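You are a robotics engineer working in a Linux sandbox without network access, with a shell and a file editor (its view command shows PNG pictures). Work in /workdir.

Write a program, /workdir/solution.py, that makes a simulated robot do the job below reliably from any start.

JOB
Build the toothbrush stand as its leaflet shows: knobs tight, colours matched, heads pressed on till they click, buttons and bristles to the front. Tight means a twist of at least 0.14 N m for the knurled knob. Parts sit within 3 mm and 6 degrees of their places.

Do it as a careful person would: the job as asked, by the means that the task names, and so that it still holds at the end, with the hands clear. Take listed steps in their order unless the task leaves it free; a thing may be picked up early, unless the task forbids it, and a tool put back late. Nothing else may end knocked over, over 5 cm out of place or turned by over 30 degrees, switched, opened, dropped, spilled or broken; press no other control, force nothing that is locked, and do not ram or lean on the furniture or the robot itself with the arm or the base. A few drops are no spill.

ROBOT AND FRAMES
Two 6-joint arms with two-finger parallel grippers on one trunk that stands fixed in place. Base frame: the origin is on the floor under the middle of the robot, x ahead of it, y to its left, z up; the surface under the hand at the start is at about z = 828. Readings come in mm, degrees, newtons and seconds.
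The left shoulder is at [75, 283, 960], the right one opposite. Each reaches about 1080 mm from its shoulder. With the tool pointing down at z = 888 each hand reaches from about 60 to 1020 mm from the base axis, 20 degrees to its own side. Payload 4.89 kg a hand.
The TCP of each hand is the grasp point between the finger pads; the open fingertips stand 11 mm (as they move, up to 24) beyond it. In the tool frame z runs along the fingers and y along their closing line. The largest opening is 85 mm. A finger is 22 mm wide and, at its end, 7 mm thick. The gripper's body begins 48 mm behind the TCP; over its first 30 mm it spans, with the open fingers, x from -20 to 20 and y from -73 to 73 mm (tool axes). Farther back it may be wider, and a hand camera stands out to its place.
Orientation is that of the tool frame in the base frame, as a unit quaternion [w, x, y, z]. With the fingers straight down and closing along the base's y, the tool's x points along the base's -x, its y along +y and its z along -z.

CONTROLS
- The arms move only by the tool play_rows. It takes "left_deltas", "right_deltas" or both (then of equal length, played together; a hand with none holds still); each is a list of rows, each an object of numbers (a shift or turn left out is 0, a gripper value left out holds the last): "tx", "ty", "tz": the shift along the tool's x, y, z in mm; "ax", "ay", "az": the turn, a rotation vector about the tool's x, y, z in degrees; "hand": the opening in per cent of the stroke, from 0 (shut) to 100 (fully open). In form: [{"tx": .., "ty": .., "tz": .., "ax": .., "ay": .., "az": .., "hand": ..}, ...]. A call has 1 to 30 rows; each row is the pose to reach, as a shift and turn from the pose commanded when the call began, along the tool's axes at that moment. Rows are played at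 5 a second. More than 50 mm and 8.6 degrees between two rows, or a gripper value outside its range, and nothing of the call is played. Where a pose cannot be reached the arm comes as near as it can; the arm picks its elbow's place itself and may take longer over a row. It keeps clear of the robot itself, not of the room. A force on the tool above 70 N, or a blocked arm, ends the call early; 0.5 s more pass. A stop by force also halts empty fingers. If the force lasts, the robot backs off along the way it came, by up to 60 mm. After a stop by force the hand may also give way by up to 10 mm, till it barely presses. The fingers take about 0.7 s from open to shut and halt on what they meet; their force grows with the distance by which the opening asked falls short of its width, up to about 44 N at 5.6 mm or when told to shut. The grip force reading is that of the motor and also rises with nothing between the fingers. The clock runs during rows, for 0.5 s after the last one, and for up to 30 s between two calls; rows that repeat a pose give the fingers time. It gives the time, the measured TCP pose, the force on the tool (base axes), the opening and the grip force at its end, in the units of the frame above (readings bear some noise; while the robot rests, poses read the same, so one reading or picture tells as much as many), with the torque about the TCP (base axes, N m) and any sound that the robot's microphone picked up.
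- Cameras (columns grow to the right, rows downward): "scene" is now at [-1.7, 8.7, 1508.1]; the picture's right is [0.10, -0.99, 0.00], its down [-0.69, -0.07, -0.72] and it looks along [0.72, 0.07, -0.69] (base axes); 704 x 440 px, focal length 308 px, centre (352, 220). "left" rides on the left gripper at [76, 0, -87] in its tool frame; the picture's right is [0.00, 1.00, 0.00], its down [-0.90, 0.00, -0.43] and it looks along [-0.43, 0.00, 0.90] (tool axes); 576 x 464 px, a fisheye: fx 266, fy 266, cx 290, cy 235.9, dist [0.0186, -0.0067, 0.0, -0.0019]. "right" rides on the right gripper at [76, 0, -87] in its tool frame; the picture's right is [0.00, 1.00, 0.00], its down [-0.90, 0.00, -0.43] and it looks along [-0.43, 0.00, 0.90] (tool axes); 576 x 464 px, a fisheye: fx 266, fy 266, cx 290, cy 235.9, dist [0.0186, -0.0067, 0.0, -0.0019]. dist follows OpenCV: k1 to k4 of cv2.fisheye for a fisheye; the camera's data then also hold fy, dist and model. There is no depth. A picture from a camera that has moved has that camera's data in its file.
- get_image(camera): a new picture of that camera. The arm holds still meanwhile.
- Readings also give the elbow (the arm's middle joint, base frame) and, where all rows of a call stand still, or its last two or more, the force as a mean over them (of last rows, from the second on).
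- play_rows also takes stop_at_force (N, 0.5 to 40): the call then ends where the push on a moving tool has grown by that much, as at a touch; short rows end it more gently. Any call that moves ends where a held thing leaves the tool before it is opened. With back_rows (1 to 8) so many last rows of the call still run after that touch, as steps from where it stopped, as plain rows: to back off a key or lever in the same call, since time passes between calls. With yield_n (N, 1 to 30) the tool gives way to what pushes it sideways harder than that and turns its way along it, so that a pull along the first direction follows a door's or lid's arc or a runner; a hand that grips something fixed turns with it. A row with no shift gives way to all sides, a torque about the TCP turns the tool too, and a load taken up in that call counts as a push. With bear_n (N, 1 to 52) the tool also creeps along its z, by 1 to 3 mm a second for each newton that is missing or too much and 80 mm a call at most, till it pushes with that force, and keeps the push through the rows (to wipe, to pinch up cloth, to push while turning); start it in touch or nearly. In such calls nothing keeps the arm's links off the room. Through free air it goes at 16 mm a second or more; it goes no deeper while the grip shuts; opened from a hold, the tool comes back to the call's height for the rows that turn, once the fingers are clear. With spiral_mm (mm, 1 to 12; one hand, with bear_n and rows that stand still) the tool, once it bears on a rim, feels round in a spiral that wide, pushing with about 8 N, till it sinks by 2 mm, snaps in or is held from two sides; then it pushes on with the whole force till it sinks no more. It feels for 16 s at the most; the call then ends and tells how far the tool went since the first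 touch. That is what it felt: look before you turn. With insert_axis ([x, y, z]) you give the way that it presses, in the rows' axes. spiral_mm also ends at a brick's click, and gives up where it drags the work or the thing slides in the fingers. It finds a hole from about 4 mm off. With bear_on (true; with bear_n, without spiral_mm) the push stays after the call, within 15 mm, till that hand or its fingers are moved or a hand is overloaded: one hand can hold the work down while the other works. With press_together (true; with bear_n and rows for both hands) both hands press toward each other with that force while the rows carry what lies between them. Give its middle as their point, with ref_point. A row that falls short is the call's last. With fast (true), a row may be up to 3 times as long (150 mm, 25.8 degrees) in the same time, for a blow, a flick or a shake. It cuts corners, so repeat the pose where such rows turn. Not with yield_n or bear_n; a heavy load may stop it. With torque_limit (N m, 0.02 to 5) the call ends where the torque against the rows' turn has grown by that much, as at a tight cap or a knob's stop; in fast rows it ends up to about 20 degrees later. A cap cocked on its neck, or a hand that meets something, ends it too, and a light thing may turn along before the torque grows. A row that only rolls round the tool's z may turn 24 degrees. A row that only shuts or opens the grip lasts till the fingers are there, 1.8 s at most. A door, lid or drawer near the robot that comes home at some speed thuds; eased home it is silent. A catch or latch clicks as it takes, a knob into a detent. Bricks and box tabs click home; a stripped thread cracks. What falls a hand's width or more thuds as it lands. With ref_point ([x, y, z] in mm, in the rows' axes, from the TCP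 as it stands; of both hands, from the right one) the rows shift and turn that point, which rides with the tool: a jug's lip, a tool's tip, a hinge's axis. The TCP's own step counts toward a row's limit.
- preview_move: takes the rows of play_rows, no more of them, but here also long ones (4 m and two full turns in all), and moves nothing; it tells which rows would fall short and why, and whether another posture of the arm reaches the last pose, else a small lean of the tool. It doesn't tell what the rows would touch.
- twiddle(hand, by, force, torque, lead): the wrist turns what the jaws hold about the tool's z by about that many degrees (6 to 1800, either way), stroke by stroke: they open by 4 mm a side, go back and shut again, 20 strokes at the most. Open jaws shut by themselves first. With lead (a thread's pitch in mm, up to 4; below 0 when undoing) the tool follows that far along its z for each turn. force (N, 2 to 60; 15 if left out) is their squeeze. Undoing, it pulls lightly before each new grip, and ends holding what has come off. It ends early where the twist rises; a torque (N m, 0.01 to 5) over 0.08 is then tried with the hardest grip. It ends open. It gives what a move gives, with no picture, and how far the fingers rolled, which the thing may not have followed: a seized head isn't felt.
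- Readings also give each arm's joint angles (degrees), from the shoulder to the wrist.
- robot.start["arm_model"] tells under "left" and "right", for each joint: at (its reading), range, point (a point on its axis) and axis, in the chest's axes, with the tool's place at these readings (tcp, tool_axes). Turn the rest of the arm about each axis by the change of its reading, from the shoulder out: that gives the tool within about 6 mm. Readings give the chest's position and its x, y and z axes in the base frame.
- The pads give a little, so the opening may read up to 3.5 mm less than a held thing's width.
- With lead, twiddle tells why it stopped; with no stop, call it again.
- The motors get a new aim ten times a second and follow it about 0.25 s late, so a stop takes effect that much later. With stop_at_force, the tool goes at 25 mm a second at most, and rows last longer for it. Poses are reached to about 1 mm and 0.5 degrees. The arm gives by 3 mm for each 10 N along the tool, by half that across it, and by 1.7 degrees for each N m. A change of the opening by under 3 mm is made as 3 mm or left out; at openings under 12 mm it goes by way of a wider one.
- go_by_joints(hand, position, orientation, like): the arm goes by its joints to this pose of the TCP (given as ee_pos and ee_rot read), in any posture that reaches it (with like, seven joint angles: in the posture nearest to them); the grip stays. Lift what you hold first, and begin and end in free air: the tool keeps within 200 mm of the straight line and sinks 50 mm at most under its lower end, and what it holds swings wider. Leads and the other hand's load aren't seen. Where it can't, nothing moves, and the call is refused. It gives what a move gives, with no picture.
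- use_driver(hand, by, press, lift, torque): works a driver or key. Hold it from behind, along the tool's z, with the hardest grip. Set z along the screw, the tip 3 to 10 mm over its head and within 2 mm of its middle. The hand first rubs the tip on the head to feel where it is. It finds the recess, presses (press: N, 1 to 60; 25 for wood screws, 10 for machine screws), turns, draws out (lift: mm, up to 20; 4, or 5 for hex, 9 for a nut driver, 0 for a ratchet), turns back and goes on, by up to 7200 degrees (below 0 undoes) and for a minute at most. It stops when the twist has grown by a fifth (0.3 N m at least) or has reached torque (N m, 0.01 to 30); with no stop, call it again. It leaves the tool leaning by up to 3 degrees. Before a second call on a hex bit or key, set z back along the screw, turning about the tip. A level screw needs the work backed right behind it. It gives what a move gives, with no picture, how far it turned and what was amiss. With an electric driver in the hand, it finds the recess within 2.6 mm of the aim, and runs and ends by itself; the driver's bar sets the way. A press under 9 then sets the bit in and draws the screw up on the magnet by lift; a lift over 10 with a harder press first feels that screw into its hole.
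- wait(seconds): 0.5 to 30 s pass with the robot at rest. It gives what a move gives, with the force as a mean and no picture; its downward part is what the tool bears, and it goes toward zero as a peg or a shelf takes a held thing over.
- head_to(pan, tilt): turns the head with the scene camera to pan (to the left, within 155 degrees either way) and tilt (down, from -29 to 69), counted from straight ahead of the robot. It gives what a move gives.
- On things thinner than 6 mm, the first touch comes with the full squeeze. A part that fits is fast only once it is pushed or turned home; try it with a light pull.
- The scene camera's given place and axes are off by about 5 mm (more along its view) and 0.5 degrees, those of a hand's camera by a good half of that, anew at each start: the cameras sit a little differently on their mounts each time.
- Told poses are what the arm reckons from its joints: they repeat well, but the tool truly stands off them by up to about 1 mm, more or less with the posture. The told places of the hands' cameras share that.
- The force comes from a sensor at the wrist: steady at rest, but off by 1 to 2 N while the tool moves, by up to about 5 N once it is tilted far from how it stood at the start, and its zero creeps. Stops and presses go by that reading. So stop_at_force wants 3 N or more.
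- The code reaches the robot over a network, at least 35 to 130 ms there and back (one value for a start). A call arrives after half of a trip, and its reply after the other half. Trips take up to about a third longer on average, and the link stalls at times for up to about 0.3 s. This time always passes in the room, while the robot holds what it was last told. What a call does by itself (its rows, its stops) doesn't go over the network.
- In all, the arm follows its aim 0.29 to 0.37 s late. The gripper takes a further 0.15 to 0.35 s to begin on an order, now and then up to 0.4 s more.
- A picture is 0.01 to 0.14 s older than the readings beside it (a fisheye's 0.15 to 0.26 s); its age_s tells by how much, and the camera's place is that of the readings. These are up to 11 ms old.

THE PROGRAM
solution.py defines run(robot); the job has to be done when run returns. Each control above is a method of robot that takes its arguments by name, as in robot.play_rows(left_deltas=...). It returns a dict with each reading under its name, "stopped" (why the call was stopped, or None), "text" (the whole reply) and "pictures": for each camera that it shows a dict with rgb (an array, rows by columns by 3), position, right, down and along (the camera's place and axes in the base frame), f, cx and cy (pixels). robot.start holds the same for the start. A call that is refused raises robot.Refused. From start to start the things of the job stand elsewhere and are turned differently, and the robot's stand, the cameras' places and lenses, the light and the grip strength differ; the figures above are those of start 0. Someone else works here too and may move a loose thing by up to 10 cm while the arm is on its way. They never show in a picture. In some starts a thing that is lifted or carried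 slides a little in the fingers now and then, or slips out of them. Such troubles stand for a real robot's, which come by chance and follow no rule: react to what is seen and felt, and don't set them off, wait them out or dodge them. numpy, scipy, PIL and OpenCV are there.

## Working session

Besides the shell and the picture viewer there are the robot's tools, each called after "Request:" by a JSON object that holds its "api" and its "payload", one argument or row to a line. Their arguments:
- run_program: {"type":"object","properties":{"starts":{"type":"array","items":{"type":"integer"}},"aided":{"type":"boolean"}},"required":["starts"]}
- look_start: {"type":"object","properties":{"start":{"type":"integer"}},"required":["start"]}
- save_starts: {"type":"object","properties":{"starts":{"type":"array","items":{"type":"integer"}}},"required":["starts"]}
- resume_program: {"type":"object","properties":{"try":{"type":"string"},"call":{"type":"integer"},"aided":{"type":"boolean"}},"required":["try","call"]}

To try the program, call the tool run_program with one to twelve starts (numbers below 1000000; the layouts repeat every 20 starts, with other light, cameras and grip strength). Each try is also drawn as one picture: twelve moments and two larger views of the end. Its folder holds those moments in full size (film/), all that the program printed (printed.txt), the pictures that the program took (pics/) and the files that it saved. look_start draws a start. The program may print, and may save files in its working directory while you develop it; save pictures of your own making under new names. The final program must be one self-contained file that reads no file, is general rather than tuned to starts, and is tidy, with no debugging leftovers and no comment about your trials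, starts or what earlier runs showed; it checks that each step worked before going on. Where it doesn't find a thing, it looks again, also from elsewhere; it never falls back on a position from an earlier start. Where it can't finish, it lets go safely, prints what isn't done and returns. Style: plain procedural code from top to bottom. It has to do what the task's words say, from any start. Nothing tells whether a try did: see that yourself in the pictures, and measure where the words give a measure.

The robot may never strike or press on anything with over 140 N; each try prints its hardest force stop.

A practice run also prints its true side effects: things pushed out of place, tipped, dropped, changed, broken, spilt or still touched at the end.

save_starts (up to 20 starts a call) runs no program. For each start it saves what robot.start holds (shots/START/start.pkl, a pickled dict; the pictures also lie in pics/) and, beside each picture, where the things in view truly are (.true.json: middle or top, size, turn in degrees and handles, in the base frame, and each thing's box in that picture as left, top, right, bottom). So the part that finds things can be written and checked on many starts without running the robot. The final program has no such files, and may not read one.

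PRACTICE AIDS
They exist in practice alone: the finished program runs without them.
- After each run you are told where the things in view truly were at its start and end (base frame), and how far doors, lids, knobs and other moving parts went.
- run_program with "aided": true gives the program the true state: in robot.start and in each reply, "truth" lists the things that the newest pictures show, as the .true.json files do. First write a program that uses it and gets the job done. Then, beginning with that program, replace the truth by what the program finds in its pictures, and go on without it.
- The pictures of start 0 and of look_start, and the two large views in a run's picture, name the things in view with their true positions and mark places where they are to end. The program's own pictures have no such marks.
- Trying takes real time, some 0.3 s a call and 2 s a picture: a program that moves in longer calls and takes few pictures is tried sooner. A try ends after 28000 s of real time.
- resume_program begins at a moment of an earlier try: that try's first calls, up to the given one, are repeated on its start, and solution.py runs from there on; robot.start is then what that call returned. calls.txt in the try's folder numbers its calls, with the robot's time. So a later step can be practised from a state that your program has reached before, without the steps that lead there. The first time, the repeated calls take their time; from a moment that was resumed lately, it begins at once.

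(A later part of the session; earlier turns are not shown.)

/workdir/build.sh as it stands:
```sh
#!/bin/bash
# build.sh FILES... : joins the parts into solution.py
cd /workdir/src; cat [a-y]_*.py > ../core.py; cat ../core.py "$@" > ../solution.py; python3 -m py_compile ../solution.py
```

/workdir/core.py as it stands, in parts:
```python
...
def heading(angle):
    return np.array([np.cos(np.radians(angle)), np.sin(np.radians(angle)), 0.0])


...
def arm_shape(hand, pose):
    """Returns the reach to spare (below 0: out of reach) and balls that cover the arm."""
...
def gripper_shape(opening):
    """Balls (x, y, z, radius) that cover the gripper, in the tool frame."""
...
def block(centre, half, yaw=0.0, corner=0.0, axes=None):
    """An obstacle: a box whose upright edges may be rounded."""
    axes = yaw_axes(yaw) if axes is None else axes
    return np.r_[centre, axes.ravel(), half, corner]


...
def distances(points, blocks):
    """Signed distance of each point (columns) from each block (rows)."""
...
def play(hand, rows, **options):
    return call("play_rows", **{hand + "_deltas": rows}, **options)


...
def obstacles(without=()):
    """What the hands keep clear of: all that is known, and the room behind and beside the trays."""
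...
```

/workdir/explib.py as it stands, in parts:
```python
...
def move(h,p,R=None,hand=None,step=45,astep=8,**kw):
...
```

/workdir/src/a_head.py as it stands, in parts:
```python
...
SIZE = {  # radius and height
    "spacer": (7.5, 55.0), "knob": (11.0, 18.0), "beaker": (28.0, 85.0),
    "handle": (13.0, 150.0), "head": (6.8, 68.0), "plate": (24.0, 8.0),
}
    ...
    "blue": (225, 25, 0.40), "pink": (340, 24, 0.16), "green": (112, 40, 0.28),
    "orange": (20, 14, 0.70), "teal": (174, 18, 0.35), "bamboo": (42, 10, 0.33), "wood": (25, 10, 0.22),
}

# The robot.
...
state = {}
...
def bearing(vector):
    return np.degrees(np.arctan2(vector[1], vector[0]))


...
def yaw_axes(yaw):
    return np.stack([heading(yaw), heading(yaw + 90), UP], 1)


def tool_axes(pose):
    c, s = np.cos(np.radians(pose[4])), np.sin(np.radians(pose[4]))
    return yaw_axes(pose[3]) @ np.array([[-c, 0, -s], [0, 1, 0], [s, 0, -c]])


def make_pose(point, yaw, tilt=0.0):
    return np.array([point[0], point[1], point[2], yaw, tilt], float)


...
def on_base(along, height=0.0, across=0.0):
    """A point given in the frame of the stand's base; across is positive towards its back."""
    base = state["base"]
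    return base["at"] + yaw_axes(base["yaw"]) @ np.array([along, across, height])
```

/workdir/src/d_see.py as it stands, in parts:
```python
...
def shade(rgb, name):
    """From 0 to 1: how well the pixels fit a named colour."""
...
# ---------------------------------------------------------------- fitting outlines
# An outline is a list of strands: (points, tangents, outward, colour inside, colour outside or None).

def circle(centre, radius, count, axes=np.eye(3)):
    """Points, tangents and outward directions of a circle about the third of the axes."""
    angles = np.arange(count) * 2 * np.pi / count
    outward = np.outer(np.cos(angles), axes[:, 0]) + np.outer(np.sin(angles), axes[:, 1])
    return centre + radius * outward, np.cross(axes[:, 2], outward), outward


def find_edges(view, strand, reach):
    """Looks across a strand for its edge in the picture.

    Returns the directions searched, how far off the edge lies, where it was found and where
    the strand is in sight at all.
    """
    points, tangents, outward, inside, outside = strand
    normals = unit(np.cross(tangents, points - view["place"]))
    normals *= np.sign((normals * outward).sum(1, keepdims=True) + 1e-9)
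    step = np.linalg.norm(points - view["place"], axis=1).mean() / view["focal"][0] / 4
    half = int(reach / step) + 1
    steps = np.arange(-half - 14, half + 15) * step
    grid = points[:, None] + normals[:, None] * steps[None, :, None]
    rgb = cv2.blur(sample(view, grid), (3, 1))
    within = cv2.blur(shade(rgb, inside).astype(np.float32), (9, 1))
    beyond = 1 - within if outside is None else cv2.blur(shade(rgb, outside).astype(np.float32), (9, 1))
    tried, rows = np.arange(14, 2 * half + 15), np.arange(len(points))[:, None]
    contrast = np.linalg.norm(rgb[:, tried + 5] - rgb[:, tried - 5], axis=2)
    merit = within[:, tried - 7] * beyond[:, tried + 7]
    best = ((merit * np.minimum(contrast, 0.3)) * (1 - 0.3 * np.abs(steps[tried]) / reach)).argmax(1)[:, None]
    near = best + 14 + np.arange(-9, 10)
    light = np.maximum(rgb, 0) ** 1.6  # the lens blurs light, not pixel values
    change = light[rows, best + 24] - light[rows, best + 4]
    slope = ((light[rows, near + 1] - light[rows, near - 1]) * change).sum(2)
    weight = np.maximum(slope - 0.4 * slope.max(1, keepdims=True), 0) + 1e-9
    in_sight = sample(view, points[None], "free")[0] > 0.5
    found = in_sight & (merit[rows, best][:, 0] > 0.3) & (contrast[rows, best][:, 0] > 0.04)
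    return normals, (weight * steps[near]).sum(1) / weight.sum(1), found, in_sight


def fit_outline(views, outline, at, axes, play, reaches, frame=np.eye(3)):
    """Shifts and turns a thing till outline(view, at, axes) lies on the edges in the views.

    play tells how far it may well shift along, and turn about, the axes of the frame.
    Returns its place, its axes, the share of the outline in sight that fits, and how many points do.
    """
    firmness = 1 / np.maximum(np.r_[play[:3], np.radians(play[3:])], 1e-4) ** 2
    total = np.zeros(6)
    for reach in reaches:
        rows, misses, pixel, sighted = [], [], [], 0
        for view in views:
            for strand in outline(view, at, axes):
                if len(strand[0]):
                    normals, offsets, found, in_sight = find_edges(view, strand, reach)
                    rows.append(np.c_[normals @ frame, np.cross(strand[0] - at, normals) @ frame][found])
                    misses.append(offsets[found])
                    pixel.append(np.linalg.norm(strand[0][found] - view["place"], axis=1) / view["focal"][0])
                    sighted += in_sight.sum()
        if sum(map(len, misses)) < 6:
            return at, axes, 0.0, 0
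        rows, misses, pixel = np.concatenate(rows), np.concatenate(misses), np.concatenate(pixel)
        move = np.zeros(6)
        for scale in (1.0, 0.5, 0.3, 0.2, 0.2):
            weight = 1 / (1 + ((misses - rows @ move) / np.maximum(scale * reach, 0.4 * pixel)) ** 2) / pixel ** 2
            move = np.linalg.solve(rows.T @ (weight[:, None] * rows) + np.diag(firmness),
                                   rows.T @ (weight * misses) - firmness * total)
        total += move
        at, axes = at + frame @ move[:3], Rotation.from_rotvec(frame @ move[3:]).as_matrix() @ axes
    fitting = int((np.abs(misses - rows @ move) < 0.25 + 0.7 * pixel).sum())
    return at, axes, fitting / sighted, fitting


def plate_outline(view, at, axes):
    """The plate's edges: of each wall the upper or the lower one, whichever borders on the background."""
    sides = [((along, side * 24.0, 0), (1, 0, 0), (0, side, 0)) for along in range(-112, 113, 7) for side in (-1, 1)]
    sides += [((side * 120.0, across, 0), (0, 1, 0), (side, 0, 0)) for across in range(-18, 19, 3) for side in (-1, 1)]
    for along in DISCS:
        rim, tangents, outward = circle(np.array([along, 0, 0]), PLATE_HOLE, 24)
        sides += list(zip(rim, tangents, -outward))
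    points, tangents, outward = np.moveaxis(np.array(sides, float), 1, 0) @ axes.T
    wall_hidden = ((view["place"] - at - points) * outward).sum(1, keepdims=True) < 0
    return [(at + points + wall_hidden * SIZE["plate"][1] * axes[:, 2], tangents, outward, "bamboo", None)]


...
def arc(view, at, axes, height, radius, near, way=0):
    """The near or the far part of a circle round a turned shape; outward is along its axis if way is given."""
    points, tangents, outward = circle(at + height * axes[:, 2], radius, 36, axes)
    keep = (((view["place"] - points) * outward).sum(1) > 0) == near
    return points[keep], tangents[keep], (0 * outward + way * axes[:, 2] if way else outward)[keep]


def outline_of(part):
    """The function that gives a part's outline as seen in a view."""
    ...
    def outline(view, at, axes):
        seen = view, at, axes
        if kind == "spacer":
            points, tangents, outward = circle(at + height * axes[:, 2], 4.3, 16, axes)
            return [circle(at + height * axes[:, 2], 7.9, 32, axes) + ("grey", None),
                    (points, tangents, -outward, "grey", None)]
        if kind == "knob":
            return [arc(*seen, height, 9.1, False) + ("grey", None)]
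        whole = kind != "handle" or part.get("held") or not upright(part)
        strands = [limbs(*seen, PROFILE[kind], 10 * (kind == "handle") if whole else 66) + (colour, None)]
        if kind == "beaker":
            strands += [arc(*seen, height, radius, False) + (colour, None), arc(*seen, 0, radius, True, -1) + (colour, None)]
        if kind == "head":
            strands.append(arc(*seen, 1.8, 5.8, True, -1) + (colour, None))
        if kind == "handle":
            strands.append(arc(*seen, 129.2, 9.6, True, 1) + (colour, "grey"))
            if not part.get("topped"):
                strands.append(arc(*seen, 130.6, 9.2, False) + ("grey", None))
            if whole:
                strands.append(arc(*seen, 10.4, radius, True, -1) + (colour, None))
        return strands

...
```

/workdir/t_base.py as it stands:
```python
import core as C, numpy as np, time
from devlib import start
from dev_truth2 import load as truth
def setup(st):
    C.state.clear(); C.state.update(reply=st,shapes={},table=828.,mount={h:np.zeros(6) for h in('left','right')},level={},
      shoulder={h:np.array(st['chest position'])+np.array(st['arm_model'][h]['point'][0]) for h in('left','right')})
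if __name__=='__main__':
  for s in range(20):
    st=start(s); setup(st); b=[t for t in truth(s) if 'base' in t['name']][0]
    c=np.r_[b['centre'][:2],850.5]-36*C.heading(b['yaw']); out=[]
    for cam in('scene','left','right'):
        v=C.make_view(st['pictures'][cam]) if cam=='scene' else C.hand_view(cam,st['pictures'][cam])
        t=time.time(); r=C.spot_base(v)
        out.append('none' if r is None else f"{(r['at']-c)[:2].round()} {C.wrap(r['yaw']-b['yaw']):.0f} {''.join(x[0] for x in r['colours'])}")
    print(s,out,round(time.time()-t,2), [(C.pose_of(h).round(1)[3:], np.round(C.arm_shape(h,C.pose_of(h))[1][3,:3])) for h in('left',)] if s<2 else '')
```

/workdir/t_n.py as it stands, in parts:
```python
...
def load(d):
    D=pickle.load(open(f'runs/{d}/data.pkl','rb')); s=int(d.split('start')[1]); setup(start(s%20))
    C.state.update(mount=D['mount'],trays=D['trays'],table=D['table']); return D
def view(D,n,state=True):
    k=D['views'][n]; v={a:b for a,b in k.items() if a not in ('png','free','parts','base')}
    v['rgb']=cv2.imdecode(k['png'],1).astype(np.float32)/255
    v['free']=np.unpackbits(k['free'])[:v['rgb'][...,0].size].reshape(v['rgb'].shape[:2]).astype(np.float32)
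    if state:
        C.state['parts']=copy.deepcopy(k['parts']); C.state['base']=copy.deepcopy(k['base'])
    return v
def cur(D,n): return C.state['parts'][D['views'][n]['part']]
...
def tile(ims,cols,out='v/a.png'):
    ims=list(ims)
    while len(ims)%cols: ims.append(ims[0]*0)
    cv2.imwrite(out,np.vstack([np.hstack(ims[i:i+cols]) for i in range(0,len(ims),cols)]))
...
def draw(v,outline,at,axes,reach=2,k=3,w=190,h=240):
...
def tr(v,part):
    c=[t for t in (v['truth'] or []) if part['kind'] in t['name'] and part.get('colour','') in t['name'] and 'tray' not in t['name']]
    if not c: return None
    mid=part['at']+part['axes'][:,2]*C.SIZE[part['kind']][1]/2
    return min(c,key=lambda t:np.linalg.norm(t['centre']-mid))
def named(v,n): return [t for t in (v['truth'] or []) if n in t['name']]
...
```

View /workdir/v/a.png

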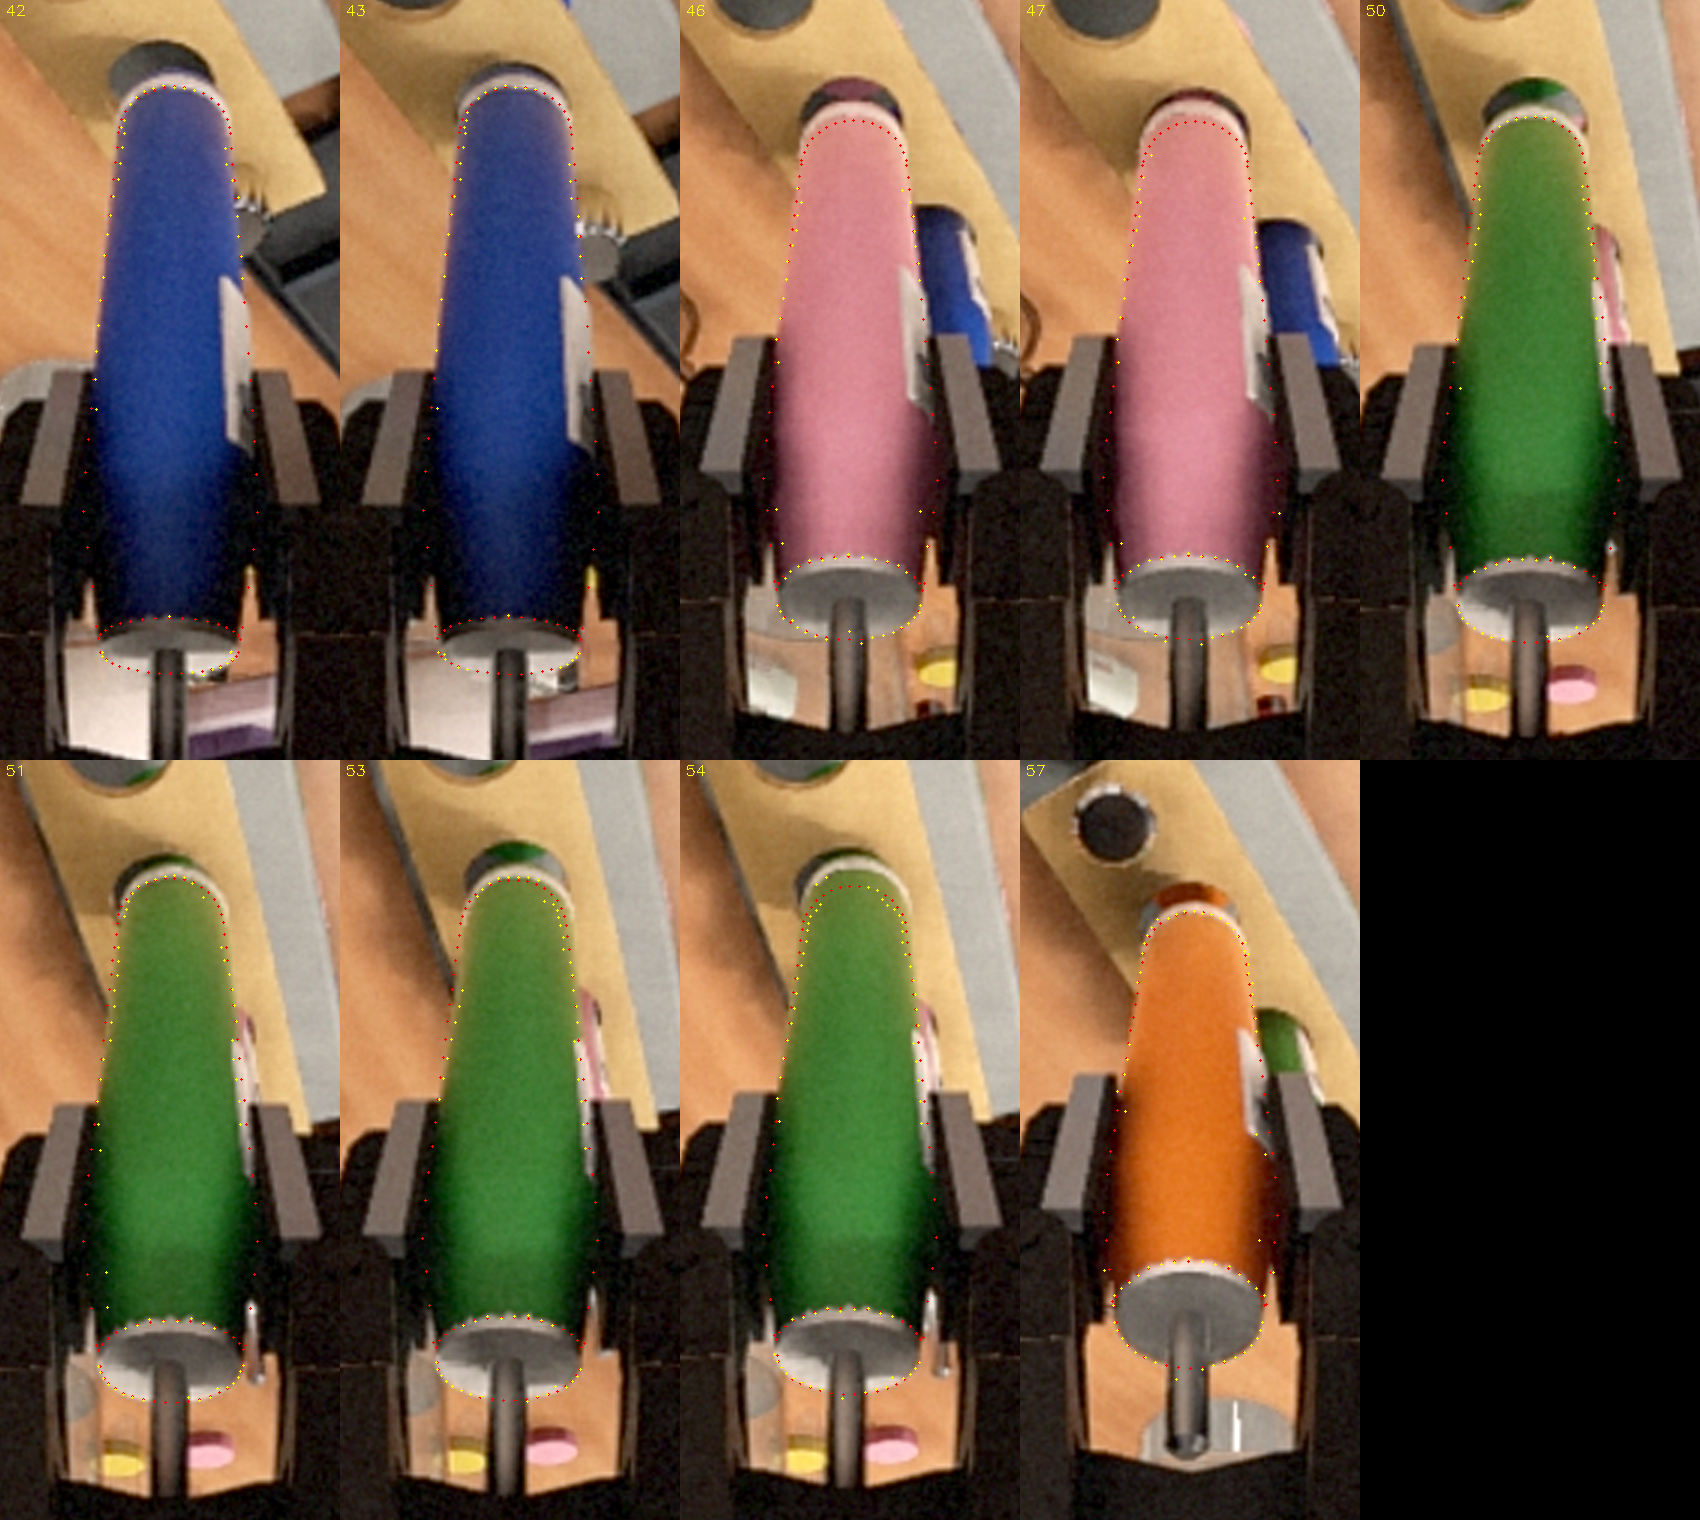

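```bash
cd /workdir; python3 - <<'E'
s=open('src/d_see.py').read()
a=s.index('    within = cv2.blur(shade(rgb, inside)'); b=s.index('    best = ((merit * np.minimum')
s=s[:a]+'''    tried, rows = np.arange(14, 2 * half + 15), np.arange(len(points))[:, None]
    step_over = rgb[:, tried + 5] - rgb[:, tried - 5]
    if inside == "dark":
        contrast = step_over.mean(2)
        merit = np.ones_like(contrast)
    else:
        within = cv2.blur(shade(rgb, inside).astype(np.float32), (9, 1))
        beyond = 1 - within if outside is None else cv2.blur(shade(rgb, outside).astype(np.float32), (9, 1))
        contrast = np.linalg.norm(step_over, axis=2)
        merit = within[:, tried - 7] * beyond[:, tried + 7]
'''+s[b:]
s=s.replace('''    firmness = 1 / np.maximum(np.r_[play[:3], np.radians(play[3:])], 1e-4) ** 2
    total = np.zeros(6)''','''    firmness = 1 / np.maximum(np.r_[play[:3], np.radians(play[3:]), EDGE_BLEED], 1e-4) ** 2
    total = np.zeros(7)''')
s=s.replace('''                    rows.append(np.c_[normals @ frame, np.cross(strand[0] - at, normals) @ frame][found])''','''                    bleeds = np.full(len(found), strand[3] != "dark")
                    rows.append(np.c_[normals @ frame, np.cross(strand[0] - at, normals) @ frame, bleeds][found])''')
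s=s.replace('''        move = np.zeros(6)
''','''        move = np.zeros(7)
''').replace("        total += move\n","        total[:6] += move[:6]\n").replace("frame @ move[3:]).as_matrix()","frame @ move[3:6]).as_matrix()")
s=s.replace('''arc(*seen, 10.4, radius, True, -1) + (colour, None)''','''arc(*seen, 10.4, radius, True, -1) + ("dark", None)''')
s=s.replace('''# An outline is a list of strands: (points, tangents, outward, colour inside, colour outside or None).
''','''# An outline is a list of strands: (points, tangents, outward, colour inside, colour outside or None).
# The colour "dark" stands for anything darker than what lies outside.

EDGE_BLEED = 0.5  # by how much a coloured shape may look swollen or shrunk
''')
open('src/d_see.py','w').write(s)
E
./build.sh dev.txt; python3 t_h.py handle 011_start4;python3 t_h.py head,beaker,plate 011_start4 011_start17 | cut -c1-200 | grep -v "4 [789][0-9] beaker"; python3 t_h.py spacer,knob 011_start4 011_start17 011_start0
```

```text
start4 42 blue handle prior [ 1.2 -0.5 -0.1] fit [ 0.6 -0.5 -0. ] foot moved [-0.5  0.3  0.1] lean [ 0.  -0.6] 1 [[0.51, 43.0], [0.63, 101.0]] stand [ 0.1 -0.8]
start4 43 blue handle prior [ 1.5 -0.2  0.2] fit [-0.2 -0.6  0.3] foot moved [-1.1 -0.5  0.1] lean [-0.2 -0.6] 1 [[0.49, 41.0], [0.62, 100.0]] stand [ 0.6 -1.1]
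start4 46 pink handle prior [ 0.3 -1.4 -0.9] fit [ 0.6 -1.1 -0.7] foot moved [-0.   0.2  0.2] lean [ 0.6 -0.4] 1 [[0.61, 52.0], [0.58, 105.0]] stand [ 0.3 -1.4]
start4 47 pink handle prior [ 1.9 -0.6 -0.1] fit [ 0.3 -0.6  0. ] foot moved [-1.  -0.1  0.1] lean [-0.8 -0.3] 1 [[0.56, 48.0], [0.57, 103.0]] stand [ 0.4 -1.3]
start4 50 green handle prior [ 0.6 -0.5 -0.1] fit [ 0.5 -1.1 -0. ] foot moved [-0.3 -0.2  0.1] lean [ 0.3 -0. ] 0 [[0.63, 52.0], [0.52, 84.0]] stand [-0.1 -0.9]
start4 51 green handle prior [ 1.4 -1.1 -0.5] fit [ 0.7 -0.3 -0.3] foot moved [-1.1  1.4  0.2] lean [ 0.1 -0. ] 1 [[0.56, 47.0], [0.43, 69.0]] stand [-0.  -0.8]
start4 53 green handle prior [ 0.3 -0.4 -0.7] fit [ 0.  -0.7 -0.6] foot moved [-0.8  0.3  0.2] lean [ 0.5 -0.7] 1 [[0.59, 48.0], [0.48, 77.0]] stand [ 0.1 -0.6]
start4 54 green handle prior [ 1.9 -1.6 -0.2] fit [ 0.3 -0.9 -0. ] foot moved [-2.   1.2  0.2] lean [ 0.2 -0.6] 1 [[0.57, 48.0], [0.44, 72.0]] stand [ 0. -1.]
start4 57 orange handle prior [-0.4  0.  -0.1] fit [-0.5 -0.7 -0.1] foot moved [-0.1 -0.2  0. ] lean [-0.1 -0.3] 1 [[0.71, 60.0], [0.49, 54.0]] stand [-0.  -1.3]
start4 33 plate prior [-0.1  0.3 -0.6] fit [ 0.1  0.  -0.1] foot moved [ 0.2 -0.3  0.6] lean [-0.1 -0.1] 0 [[0.77, 117.0], [0.99, 179.0]] stand [ 0.  -0.3]
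start4 60 blue head prior [ 0.8 -1.  -0.3] fit [ 0.4 -1.  -0.3] foot moved [-0.3  0.1  0. ] lean [ 0.2 -0.3] 1 [[0.86, 49.0], [0.42, 79.0]] stand [ 0.5 -0.6]
start4 61 blue head prior [-0.4 -1.1 -0.4] fit [ 0.3 -1.1 -0.4] foot moved [0.7 0.2 0. ] lean [-0.2 -0.5] 1 [[0.81, 46.0], [0.34, 64.0]] stand [ 1.3 -0.6]
start4 64 pink head prior [ 0.9 -0.6 -0.3] fit [ 0.7 -0.7 -0.3] foot moved [-0.2  0.1  0. ] lean [-0.1 -0.2] 1 [[0.95, 54.0], [0.38, 72.0]] stand [ 1.1 -0.4]
start4 65 pink head prior [-0.7 -0.7 -0.3] fit [ 0.1 -0.9 -0.2] foot moved [ 0.8 -0.2  0.1] lean [-0.1 -0.3] 0 [[0.89, 51.0], [0.32, 61.0]] stand [ 1.5 -0.6]
start4 68 green head prior [ 1.2 -0.1 -1.1] fit [ 1.1 -0.3 -1.1] foot moved [-0.2 -0.1  0. ] lean [0.3 0.4] 1 [[0.72, 41.0], [0.37, 69.0]] stand [ 1.2 -0.8]
start4 69 green head prior [-0.2 -0.7 -0.3] fit [ 0.6 -0.7 -0.3] foot moved [0.8 0.1 0. ] lean [-0.2  0.1] 1 [[0.7, 40.0], [0.39, 74.0]] stand [ 1.7 -0.8]
start4 72 orange head prior [-0.1 -0.8 -0.9] fit [ 0.8 -0.4 -0.9] foot moved [0.9 0.7 0. ] lean [-0.1 -0.8] 2 [[0.81, 46.0], [0.4, 75.0]] stand [ 1.6 -0.9]
start17 30 plate prior [-0.3 -0.1 -0.2] fit [-0.2  0.5  0.5] foot moved [0.1 0.6 0.7] lean [-0.4 -0.2] 0 [[0.67, 107.0], [0.99, 166.0]] stand [-0.5 -0.9]
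start4 28 spacer prior [ 0.4  0.  -0.5] fit [ 0.9  0.3 -0.5] foot moved [0.5 0.3 0. ] lean [ 0.1 -0.1] 0 [[0.95, 38.0], [1.0, 192.0]] stand [ 0.3 -0. ]
start4 30 spacer prior [ 0.2  0.6 -1. ] fit [ 2.1  1.1 -1. ] foot moved [ 1.9  0.5 -0. ] lean [-0.1  0.1] 0 [[0.76, 32.0], [1.0, 192.0]] stand [0.5 0.4]
start4 31 spacer prior [ 2.3  0.4 -0.8] fit [ 2.2  1.  -0.8] foot moved [-0.1  0.6 -0. ] lean [-0.3 -0.1] 0 [[0.78, 32.0], [1.0, 192.0]] stand [0.9 0.3]
start4 37 knob prior [ 0.9 -0.4 -0.7] fit [ 1.  -0.4 -0.7] foot moved [ 0.  0. -0.] lean [0.1 0.1] 0 [[1.0, 18.0], [0.85, 157.0]] stand [ 0.3 -0.2]
start4 39 knob prior [ 1.3  0.  -1.2] fit [ 2.7  0.4 -1.2] foot moved [1.4 0.4 0. ] lean [-0.1 -0.2] 0 [[0.95, 18.0], [0.82, 133.0]] stand [1.4 0.5]
start17 25 spacer prior [-0.9 -0.6 -1.6] fit [ 1.7  0.2 -1.6] foot moved [2.6 0.8 0. ] lean [0.  0.2] 1 [[0.97, 37.0], [1.0, 192.0]] stand [-1.1 -0.4]
start17 26 spacer prior [ 1.6  0.2 -1.7] fit [ 2.1  0.1 -1.7] foot moved [ 0.5 -0.1  0. ] lean [-0.   0.2] 0 [[0.95, 36.0], [1.0, 188.0]] stand [-0.8 -0.6]
start17 28 spacer prior [-1.7 -0.6 -0.4] fit [-0.3  0.5 -0.4] foot moved [ 1.3  1.1 -0. ] lean [ 0.1 -0.2] 0 [[0.8, 33.0], [1.0, 192.0]] stand [-0.8 -0.2]
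start17 34 knob prior [-0.4 -0.8 -0.4] fit [-0.2  0.1 -0.4] foot moved [ 0.2  0.9 -0. ] lean [-0.1  0.2] 0 [[1.0, 19.0], [0.77, 75.0]] stand [-0.9 -0.2]
start17 36 knob prior [ 0.5 -0.1 -1.1] fit [ 1.3  0.6 -1.1] foot moved [ 0.8  0.7 -0. ] lean [-0.1 -0.3] 5 [[1.0, 19.0], [0.79, 110.0]] stand [-0.5 -0.1]
start17 38 knob prior [-1.3 -0.1 -0.6] fit [-0.5  0.4 -0.6] foot moved [ 0.8  0.5 -0. ] lean [-0.2  0.4] 0 [[1.0, 19.0], [0.76, 139.0]] stand [-0.1 -0.4]
start17 39 knob prior [-0.   1.  -0.4] fit [ 0.2  1.1 -0.4] foot moved [ 0.3  0.1 -0. ] lean [-0.1  0.3] 0 [[1.0, 19.0], [0.76, 134.0]] stand [-0.2 -0.5]
start17 41 knob prior [-1.  -0.2 -0.4] fit [-0.6  0.1 -0.4] foot moved [ 0.4  0.3 -0. ] lean [0.2 0.2] 1 [[1.0, 19.0], [0.73, 132.0]] stand [-0.4  0.6]
start17 42 knob prior [-0.5  0.4 -0.6] fit [ 0.   0.5 -0.6] foot moved [ 0.5  0.1 -0. ] lean [0.2 0.2] 1 [[1.0, 19.0], [0.72, 127.0]] stand [-0.4  0.2]
start17 44 knob prior [-0.5 -0.4 -0.2] fit [-0.2  0.3 -0.2] foot moved [ 0.3  0.7 -0. ] lean [-0.1 -0.3] 1 [[0.95, 18.0], [0.71, 130.0]] stand [0.2 0.2]
start17 46 knob prior [-0.1 -0.  -0. ] fit [ 0.3  0.4 -0. ] foot moved [ 0.5  0.5 -0. ] lean [ 0.3 -0.5] 0 [[1.0, 19.0], [0.74, 134.0]] stand [ 0.1 -0.2]
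start17 48 knob prior [-1.2  0.1 -0.6] fit [-0.7  0.4 -0.6] foot moved [ 0.5  0.3 -0. ] lean [ 0.1 -0.1] 0 [[1.0, 19.0], [0.76, 137.0]] stand [-0.4 -0.9]
start17 50 knob prior [-0.2  0.2 -0.4] fit [ 0.1  0.7 -0.4] foot moved [ 0.3  0.5 -0. ] lean [0. 0.] 0 [[1.0, 19.0], [0.73, 133.0]] stand [-0.3 -0.8]
start17 52 knob prior [-0.6  0.4  0.5] fit [-0.8  0.8  0.5] foot moved [-0.2  0.4 -0. ] lean [-0.1  0.1] 0 [[1.0, 19.0], [0.76, 137.0]] stand [-0.1  0.2]
```

```bash
cd /workdir; cat > t_h5.py <<'E'
from t_n import *
D=load('011_start4'); v=view(D,65); b=named(v,'plate')[0]; print(b,named(v,'base'))
at=np.r_[b['centre'][:2],850.4]; A=C.yaw_axes(-97)
im1=draw(v,C.stand_outline,at+[.5,-.7,0],A,k=5,w=800,h=200)
D=load('011_start0'); v=view(D,24); p=cur(D,24); t=tr(v,p); at=np.array(t['centre'])-[0,0,27.5]; print(p['at'],at)
im2=draw(v,C.outline_of(p),at,np.eye(3),k=8,w=200,h=200)
ims=[im2]
for n in (21,22,23):
    v=view(D,n,False); ims.append(draw(v,C.outline_of(p),at,np.eye(3),k=8,w=200,h=200))
cv2.imwrite('v/a.png',np.vstack([im1,np.hstack(ims)]))
E
python3 t_h5.py
```

```text
{'name': 'bamboo rack plate', 'centre': [845.0, -31.0, 909.0], 'size': [240.0, 48.0, 8.0], 'yaw': -97.0, 'tilt': 0, 'foot_top_z': [905.0, 913.0]} [{'name': 'toothbrush stand base', 'centre': [840.0, -67.0, 876.0], 'size': [324.0, 90.0, 97.0], 'yaw': -97.0, 'tilt': 0, 'foot_top_z': [828.0, 925.0]}]
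[650.33620151 509.05185016 832.18475597] [650.  508.  831.5]
```

View /workdir/v/a.png

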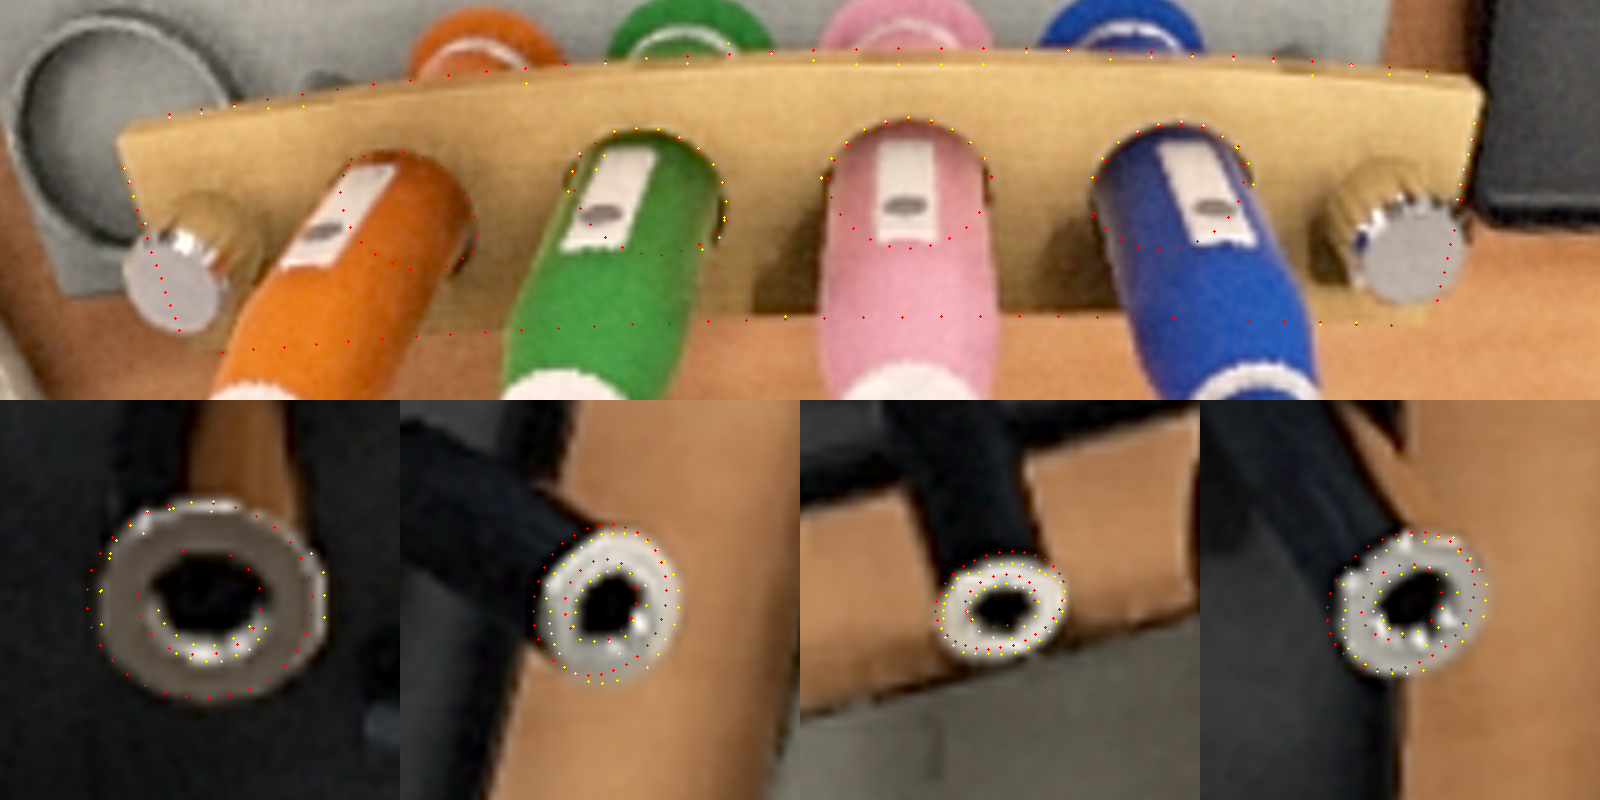

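```bash
cd /workdir; python3 - <<'E'
s=open('src/d_see.py').read()
s=s.replace('''    if inside == "dark":
        contrast = step_over.mean(2)
        merit''','''    if inside in ("dark", None):
        contrast = step_over.mean(2) if inside else np.linalg.norm(step_over, axis=2)
        merit''')
s=s.replace('''# The colour "dark" stands for anything darker than what lies outside.''','''# Inside, "dark" stands for anything darker than what lies outside, and None for anything unlike it.''')
s=s.replace('''strand[3] != "dark")''','''strand[3] not in ("dark", None))''')
s=s.replace('''    wall_hidden = ((view["place"] - at - points) * outward).sum(1, keepdims=True) < 0
    return [(at + points + wall_hidden * SIZE["plate"][1] * axes[:, 2], tangents, outward, "bamboo", None)]''',
'''    hidden = ((view["place"] - at - points) * outward).sum(1) < 0
    return [(at + points[which] + height * axes[:, 2], tangents[which], outward[which], colour, None)
            for which, height, colour in ((hidden, SIZE["plate"][1], "bamboo"), (~hidden, 0, "brown"))]''')
s=s.replace('''            points, tangents, outward = circle(at + height * axes[:, 2], 4.3, 16, axes)
            return [circle(at + height * axes[:, 2], 7.9, 32, axes) + ("grey", None),
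                    (points, tangents, -outward, "grey", None)]''','''            top = at + height * axes[:, 2]
            return [circle(top, state.get("RO",7.9), 32, axes) + (None, None), circle(top, state.get("RI",4.0), 16, axes) + ("dark", None)]''')
open('src/d_see.py','w').write(s)
s=open('src/a_head.py').read()
s=s.replace('''"wood": (25, 10, 0.22),
''','''"wood": (25, 10, 0.22),
    "brown": (35, 19, 0.33),
''')
open('src/a_head.py','w').write(s)
E
./build.sh dev.txt; python3 t_h.py head,plate 011_start4 011_start17 | cut -c1-200
cat > t_sp.py <<'E'
from t_n import *
rng=np.random.default_rng(0)
L=[]
for d in ('011_start0','011_start4','011_start17'):
    D=load(d)
    for n,k in enumerate(D['views']):
        if not k['tag'].startswith(('take','aim')): continue
        v=view(D,n); p=cur(D,n)
        if p['kind'] not in('spacer','knob') or (d.endswith('t0') and n>30) or n>45: continue
        if p.get('held'): pl,ax=v['tool']; p['at'],p['axes']=pl+ax@p['grip'][0],ax@p['grip'][1]
        t=tr(v,p); L.append((d,n,v,p,np.array(t['centre'])-[0,0,C.SIZE[p['kind']][1]/2]))
for d,n,v,p,at in L:
    fr=C.yaw_axes(C.bearing(at-v['place'])); o=[]
    if not p.get('held'): at[2]=p['at'][2]
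    for play in ((8,8,0,0,0,0),(8,8,8,0,0,0)):
        a,A,sh,c=C.fit_outline([v],C.outline_of(p),at+[1,-1,0],np.eye(3),play,(3,1.5)); o.append(f'{((a-at)@fr).round(1)} {sh:.2f}')
    rad=[C.find_edges(v,s,1.5) for s in C.outline_of(p)(v,at,np.eye(3))]
    print(d[4:],n,p['kind'],bool(p.get('held')),*o,[round(float(np.median(r[1][r[2]])),2) for r in rad])
E
python3 t_sp.py
```

```text
start4 33 plate prior [-0.1  0.3 -0.6] fit [ 0.2 -0.  -0.2] foot moved [ 0.3 -0.3  0.4] lean [-0.1 -0.1] 0 [[0.64, 97.0], [0.99, 179.0]] stand [ 0.  -0.3]
start4 60 blue head prior [ 0.8 -1.  -0.3] fit [ 0.4 -1.  -0.3] foot moved [-0.3  0.1  0. ] lean [ 0.2 -0.3] 1 [[0.86, 49.0], [0.43, 81.0]] stand [ 0.4 -0.6]
start4 61 blue head prior [-0.4 -1.1 -0.4] fit [ 0.3 -1.1 -0.4] foot moved [0.7 0.2 0. ] lean [-0.2 -0.5] 1 [[0.81, 46.0], [0.4, 76.0]] stand [ 1.2 -0.6]
start4 64 pink head prior [ 0.9 -0.6 -0.3] fit [ 0.7 -0.7 -0.3] foot moved [-0.2  0.1  0. ] lean [-0.1 -0.2] 1 [[0.95, 54.0], [0.39, 74.0]] stand [ 1.1 -0.4]
start4 65 pink head prior [-0.7 -0.7 -0.3] fit [ 0.1 -0.9 -0.2] foot moved [ 0.8 -0.2  0.1] lean [-0.1 -0.3] 0 [[0.89, 51.0], [0.37, 70.0]] stand [ 1.3 -0.5]
start4 68 green head prior [ 1.2 -0.1 -1.1] fit [ 1.1 -0.3 -1.1] foot moved [-0.2 -0.1  0. ] lean [0.3 0.4] 1 [[0.72, 41.0], [0.35, 66.0]] stand [ 1.1 -0.7]
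start4 69 green head prior [-0.2 -0.7 -0.3] fit [ 0.6 -0.7 -0.3] foot moved [0.8 0.1 0. ] lean [-0.2  0.1] 1 [[0.7, 40.0], [0.38, 72.0]] stand [ 1.7 -0.8]
start4 72 orange head prior [-0.1 -0.8 -0.9] fit [ 0.8 -0.4 -0.9] foot moved [0.9 0.7 0. ] lean [-0.1 -0.8] 2 [[0.81, 46.0], [0.38, 72.0]] stand [ 1.6 -0.9]
start17 30 plate prior [-0.3 -0.1 -0.2] fit [-0.3  0.6 -0.2] foot moved [-0.   0.6 -0. ] lean [-0.6 -0.3] 0 [[0.65, 106.0], [0.99, 166.0]] stand [-0.5 -0.9]
start0 24 spacer False [-0.5  0.8  0. ] 0.96 [-1.   0.8  0.9] 0.94 [0.01, -0.25]
start0 28 spacer False [-0.8  1.1  0. ] 0.94 [-1.7  1.2  1.7] 0.92 [-0.01, -0.26]
start4 27 spacer False [-0.2 -0.2  0. ] 0.88 [-1.3 -0.2  1.3] 0.88 [0.12, 0.01]
start4 28 spacer True [ 0.3  0.4 -0. ] 0.88 [ 2.6  0.5 -1.7] 0.83 [-0.17, 0.31]
start4 29 spacer False [-0.1  0.4 -0. ] 0.90 [ 0.2  0.4 -0.3] 0.90 [-0.08, -0.06]
start4 30 spacer True [ 0.   0.9 -0. ] 0.69 [ 5.6  1.  -2.6] 0.71 [-0.2, -0.11]
start4 31 spacer True [ 0.3  1.1 -0. ] 0.80 [ 4.5  0.8 -1.9] 0.86 [-0.22, -0.08]
start4 36 knob False [ 0.2  0.5 -0. ] 1.00 [ 1.   0.5 -1.2] 1.00 [0.0]
start4 37 knob True [ 0.4 -0.4 -0. ] 1.00 [ 2.3 -0.3 -2.5] 1.00 [-0.07]
start4 38 knob False [ 1.6  0.2 -0. ] 1.00 [ 2.   0.2 -0.4] 1.00 [0.7]
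start4 39 knob True [ 0.9  0.5 -0. ] 0.95 [ 3.5  0.5 -1.7] 0.95 [0.13]
start17 24 spacer False [-0.1 -0.4  0. ] 0.94 [-0.3 -0.4  0.4] 0.92 [0.08, -0.04]
start17 25 spacer True [ 0.1  0.6 -0. ] 0.86 [ 0.7  0.6 -0.7] 0.87 [-0.17, 0.43]
start17 26 spacer True [ 0.4  0.4 -0. ] 0.84 [ 1.   0.4 -0.6] 0.84 [-0.13, 0.47]
start17 27 spacer False [-0.  -0.1  0. ] 0.90 [-0.3 -0.2  0.4] 0.90 [0.02, 0.11]
start17 28 spacer True [-0.9  0.6 -0. ] 0.92 [ 3.4  0.5 -3. ] 0.79 [-0.27, 0.03]
start17 33 knob False [-0.4 -0.4 -0. ] 1.00 [ 0.3 -0.4 -1.1] 1.00 [-0.47]
start17 34 knob True [-0.5  0.2 -0. ] 1.00 [ 1.1  0.2 -2.1] 1.00 [-0.58]
start17 35 knob False [ 0.6  0.4 -0. ] 1.00 [ 1.9  0.4 -1.6] 1.00 [0.14]
start17 36 knob True [ 0.1  0.6 -0. ] 1.00 [ 3.   0.6 -2.7] 1.00 [-0.38]
start17 37 knob False [-0.4  0.4 -0. ] 0.89 [ 0.6  0.4 -1.8] 0.89 [-0.39]
start17 38 knob True [-1.   0.5 -0. ] 1.00 [ 1.1  0.5 -2.7] 1.00 [-1.09]
start17 39 knob True [-0.1  1.2 -0. ] 1.00 [ 1.7  1.2 -2.3] 1.00 [-0.47]
start17 40 knob False [-0.4  0.2 -0. ] 1.00 [ 0.3  0.1 -1.3] 1.00 [-0.41]
start17 41 knob True [-0.9  0.2 -0. ] 1.00 [ 0.2  0.2 -1.4] 1.00 [-0.64]
start17 42 knob True [-0.5  0.6 -0. ] 1.00 [ 1.3  0.6 -2.3] 1.00 [-0.6]
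start17 43 knob False [-0.4 -0.  -0. ] 1.00 [ 0.9  0.  -2.1] 1.00 [-0.43]
start17 44 knob True [-0.2  0.4 -0. ] 1.00 [ 1.3  0.4 -2. ] 1.00 [-0.47]
start17 45 knob False [-0.7  0.3 -0. ] 1.00 [ 0.7  0.4 -2.2] 1.00 [-0.57]
```

```bash
cd /workdir; cat dev_truth2.py; cat > t_cl.py <<'E'
import core as C, numpy as np
from dev_truth2 import load
J=('toothbrush stand base','spacer','knob','brush','beaker','plate','parts tray','tray')
for s in range(20):
    T=load(s); b=[t for t in T if 'stand base' in t['name']][0]
    c=np.r_[b['centre'][:2],850.4]-36*C.heading(b['yaw']); o=[]
    bb=C.block(np.r_[b['centre'][:2],0],(162,45,5000),b['yaw'])
    rows=[]
    for t in T:
        if any(j in t['name'] for j in J) or 'foot_top_z' not in t: continue
        if t['foot_top_z'][0]>1100 or t['foot_top_z'][1]<830 or max(t['size'])>900: continue
        blk=C.block(np.r_[t['centre'][:2],0],(t['size'][0]/2,t['size'][1]/2,5000),t['yaw'])
        P=np.array([c+a*C.heading(b['yaw']) for a in np.linspace(-106,159,12)])
        d=C.distances(P,blk[None])[0]
        rows.append((round(d.min()),t['name'][:22],round(t['foot_top_z'][1]-828)))
    rows.sort(); print(s,[r for r in rows if r[2]>60][:3],rows[0])
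E
python3 t_cl.py
```

```text
import json,pickle,numpy as np
def load(s):
    T={}
    for c in ['scene','left','right']:
        for t in json.load(open(f'shots/{s}/pics/000_{c}.true.json'))['things']:
            T[(t['name'],tuple(t['centre']))]=t
    return [T[k] for k in sorted(T)]
if __name__=='__main__':
  for s in range(20):
    T=load(s)
    st=pickle.load(open(f'shots/{s}/start.pkl','rb'))
    out=[f'{s:2d}']
    for t in T:
        n=t['name']
        if 'brush h' in n and not n.startswith('pink'): continue
        ab={'bamboo rack plate':'PL','knurled knob':'K','rinsing beaker':'BK','spacer tube':'S','stand parts tray':'TR','toothbrush stand base':'BASE','toothbrush tray':'TT','pink brush handle':'pH','pink brush head':'ph'}.get(n,n)
        out.append(f"{ab}({t['centre'][0]:.0f},{t['centre'][1]:.0f}"+(f",y{t['yaw']:.0f}" if ab in('PL','BASE','pH','ph') else '')+(f",T{t['tilt']}" if t['tilt'] else '')+')')
    print(' '.join(out))
    print('     ',[ (t['name'][:2]+t['name'][-3:]) for t in sorted([t for t in T if 'brush h' in t['name']],key=lambda t:(t['name'][-1],t['centre'][1]))], set((t['name'].split()[-1],tuple(t['size']),tuple(t['foot_top_z'])) for t in T) if s in (0,7,13) else '')Traceback (most recent call last):
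  File "/workdir/t_cl.py", line 16, in <module>
    rows.sort(); print(s,[r for r in rows if r[2]>60][:3],rows[0])
                                                          ~~~~^^^
IndexError: list index out of range
```

```bash
cd /workdir; cat > t_kn.py <<'E'
from t_n import *
D=load('011_start17'); v=view(D,36); p=cur(D,36); print(C.state['trays'],p['along'],C.on_base(p['along']))
blocks=C.obstacles([p]); point=C.on_base(p['along'],96.5); balls=C.gripper_shape(32)
for hand in('left','right'):
    o=[]
    for yaw in range(-210,211,30):
        pose=C.make_pose(point,yaw); sp,arm=C.arm_shape(hand,pose); cs=pose[:3]+balls[:,:3]@C.tool_axes(pose).T
        d=C.distances(cs,blocks)-balls[:,3]; o.append((yaw,round(sp),round(d.min()),int(d.min(1).argmin()),round((C.distances(arm[:,:3],blocks)-arm[:,3]).min())))
    print(hand,o)
print(len(blocks)); 
import cv2
ims=[cv2.imread(f'shots/{s}/pics/000_scene.png') for s in (17,18,5,6)]
tile([cv2.resize(i[60:330,130:600],None,fx=1.9,fy=1.9) for i in ims],2)
E
python3 t_kn.py
```

```text
{'right': {'at': array([ 665.21735788, -305.67253609,  827.97216989]), 'yaw': -84.0}, 'left': {'at': array([664.33812199, 353.96476076, 827.88657839]), 'yaw': -100.0, 'room': np.float64(178.0)}} -106.0 [741.83572217 -95.66757467 850.38657836]
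left [(-210, -60, -16, 35, 107), (-180, 32, -17, 35, 107), (-150, 32, -17, 35, 107), (-120, 32, 0, 35, 107), (-90, 32, -1, 35, 107), (-60, 32, 1, 35, 107), (-30, 32, 10, 25, 107), (0, 32, 7, 35, 107), (30, 32, 8, 35, 107), (60, 32, 6, 35, 107), (90, 32, -1, 35, 107), (120, 32, 1, 35, 107), (150, -40, -16, 35, 107), (180, -190, -17, 35, 107), (210, -340, -17, 35, 107)]
right [(-210, -276, -16, 35, 108), (-180, -126, -17, 35, 108), (-150, 24, -17, 35, 108), (-120, 129, 0, 35, 108), (-90, 129, -1, 35, 108), (-60, 129, 1, 35, 108), (-30, 129, 10, 25, 108), (0, 129, 7, 35, 108), (30, 129, 8, 35, 108), (60, 129, 6, 35, 108), (90, 129, -1, 35, 108), (120, 129, 1, 35, 108), (150, 129, -16, 35, 108), (180, 26, -17, 35, 108), (210, -124, -17, 35, 108)]
43
```

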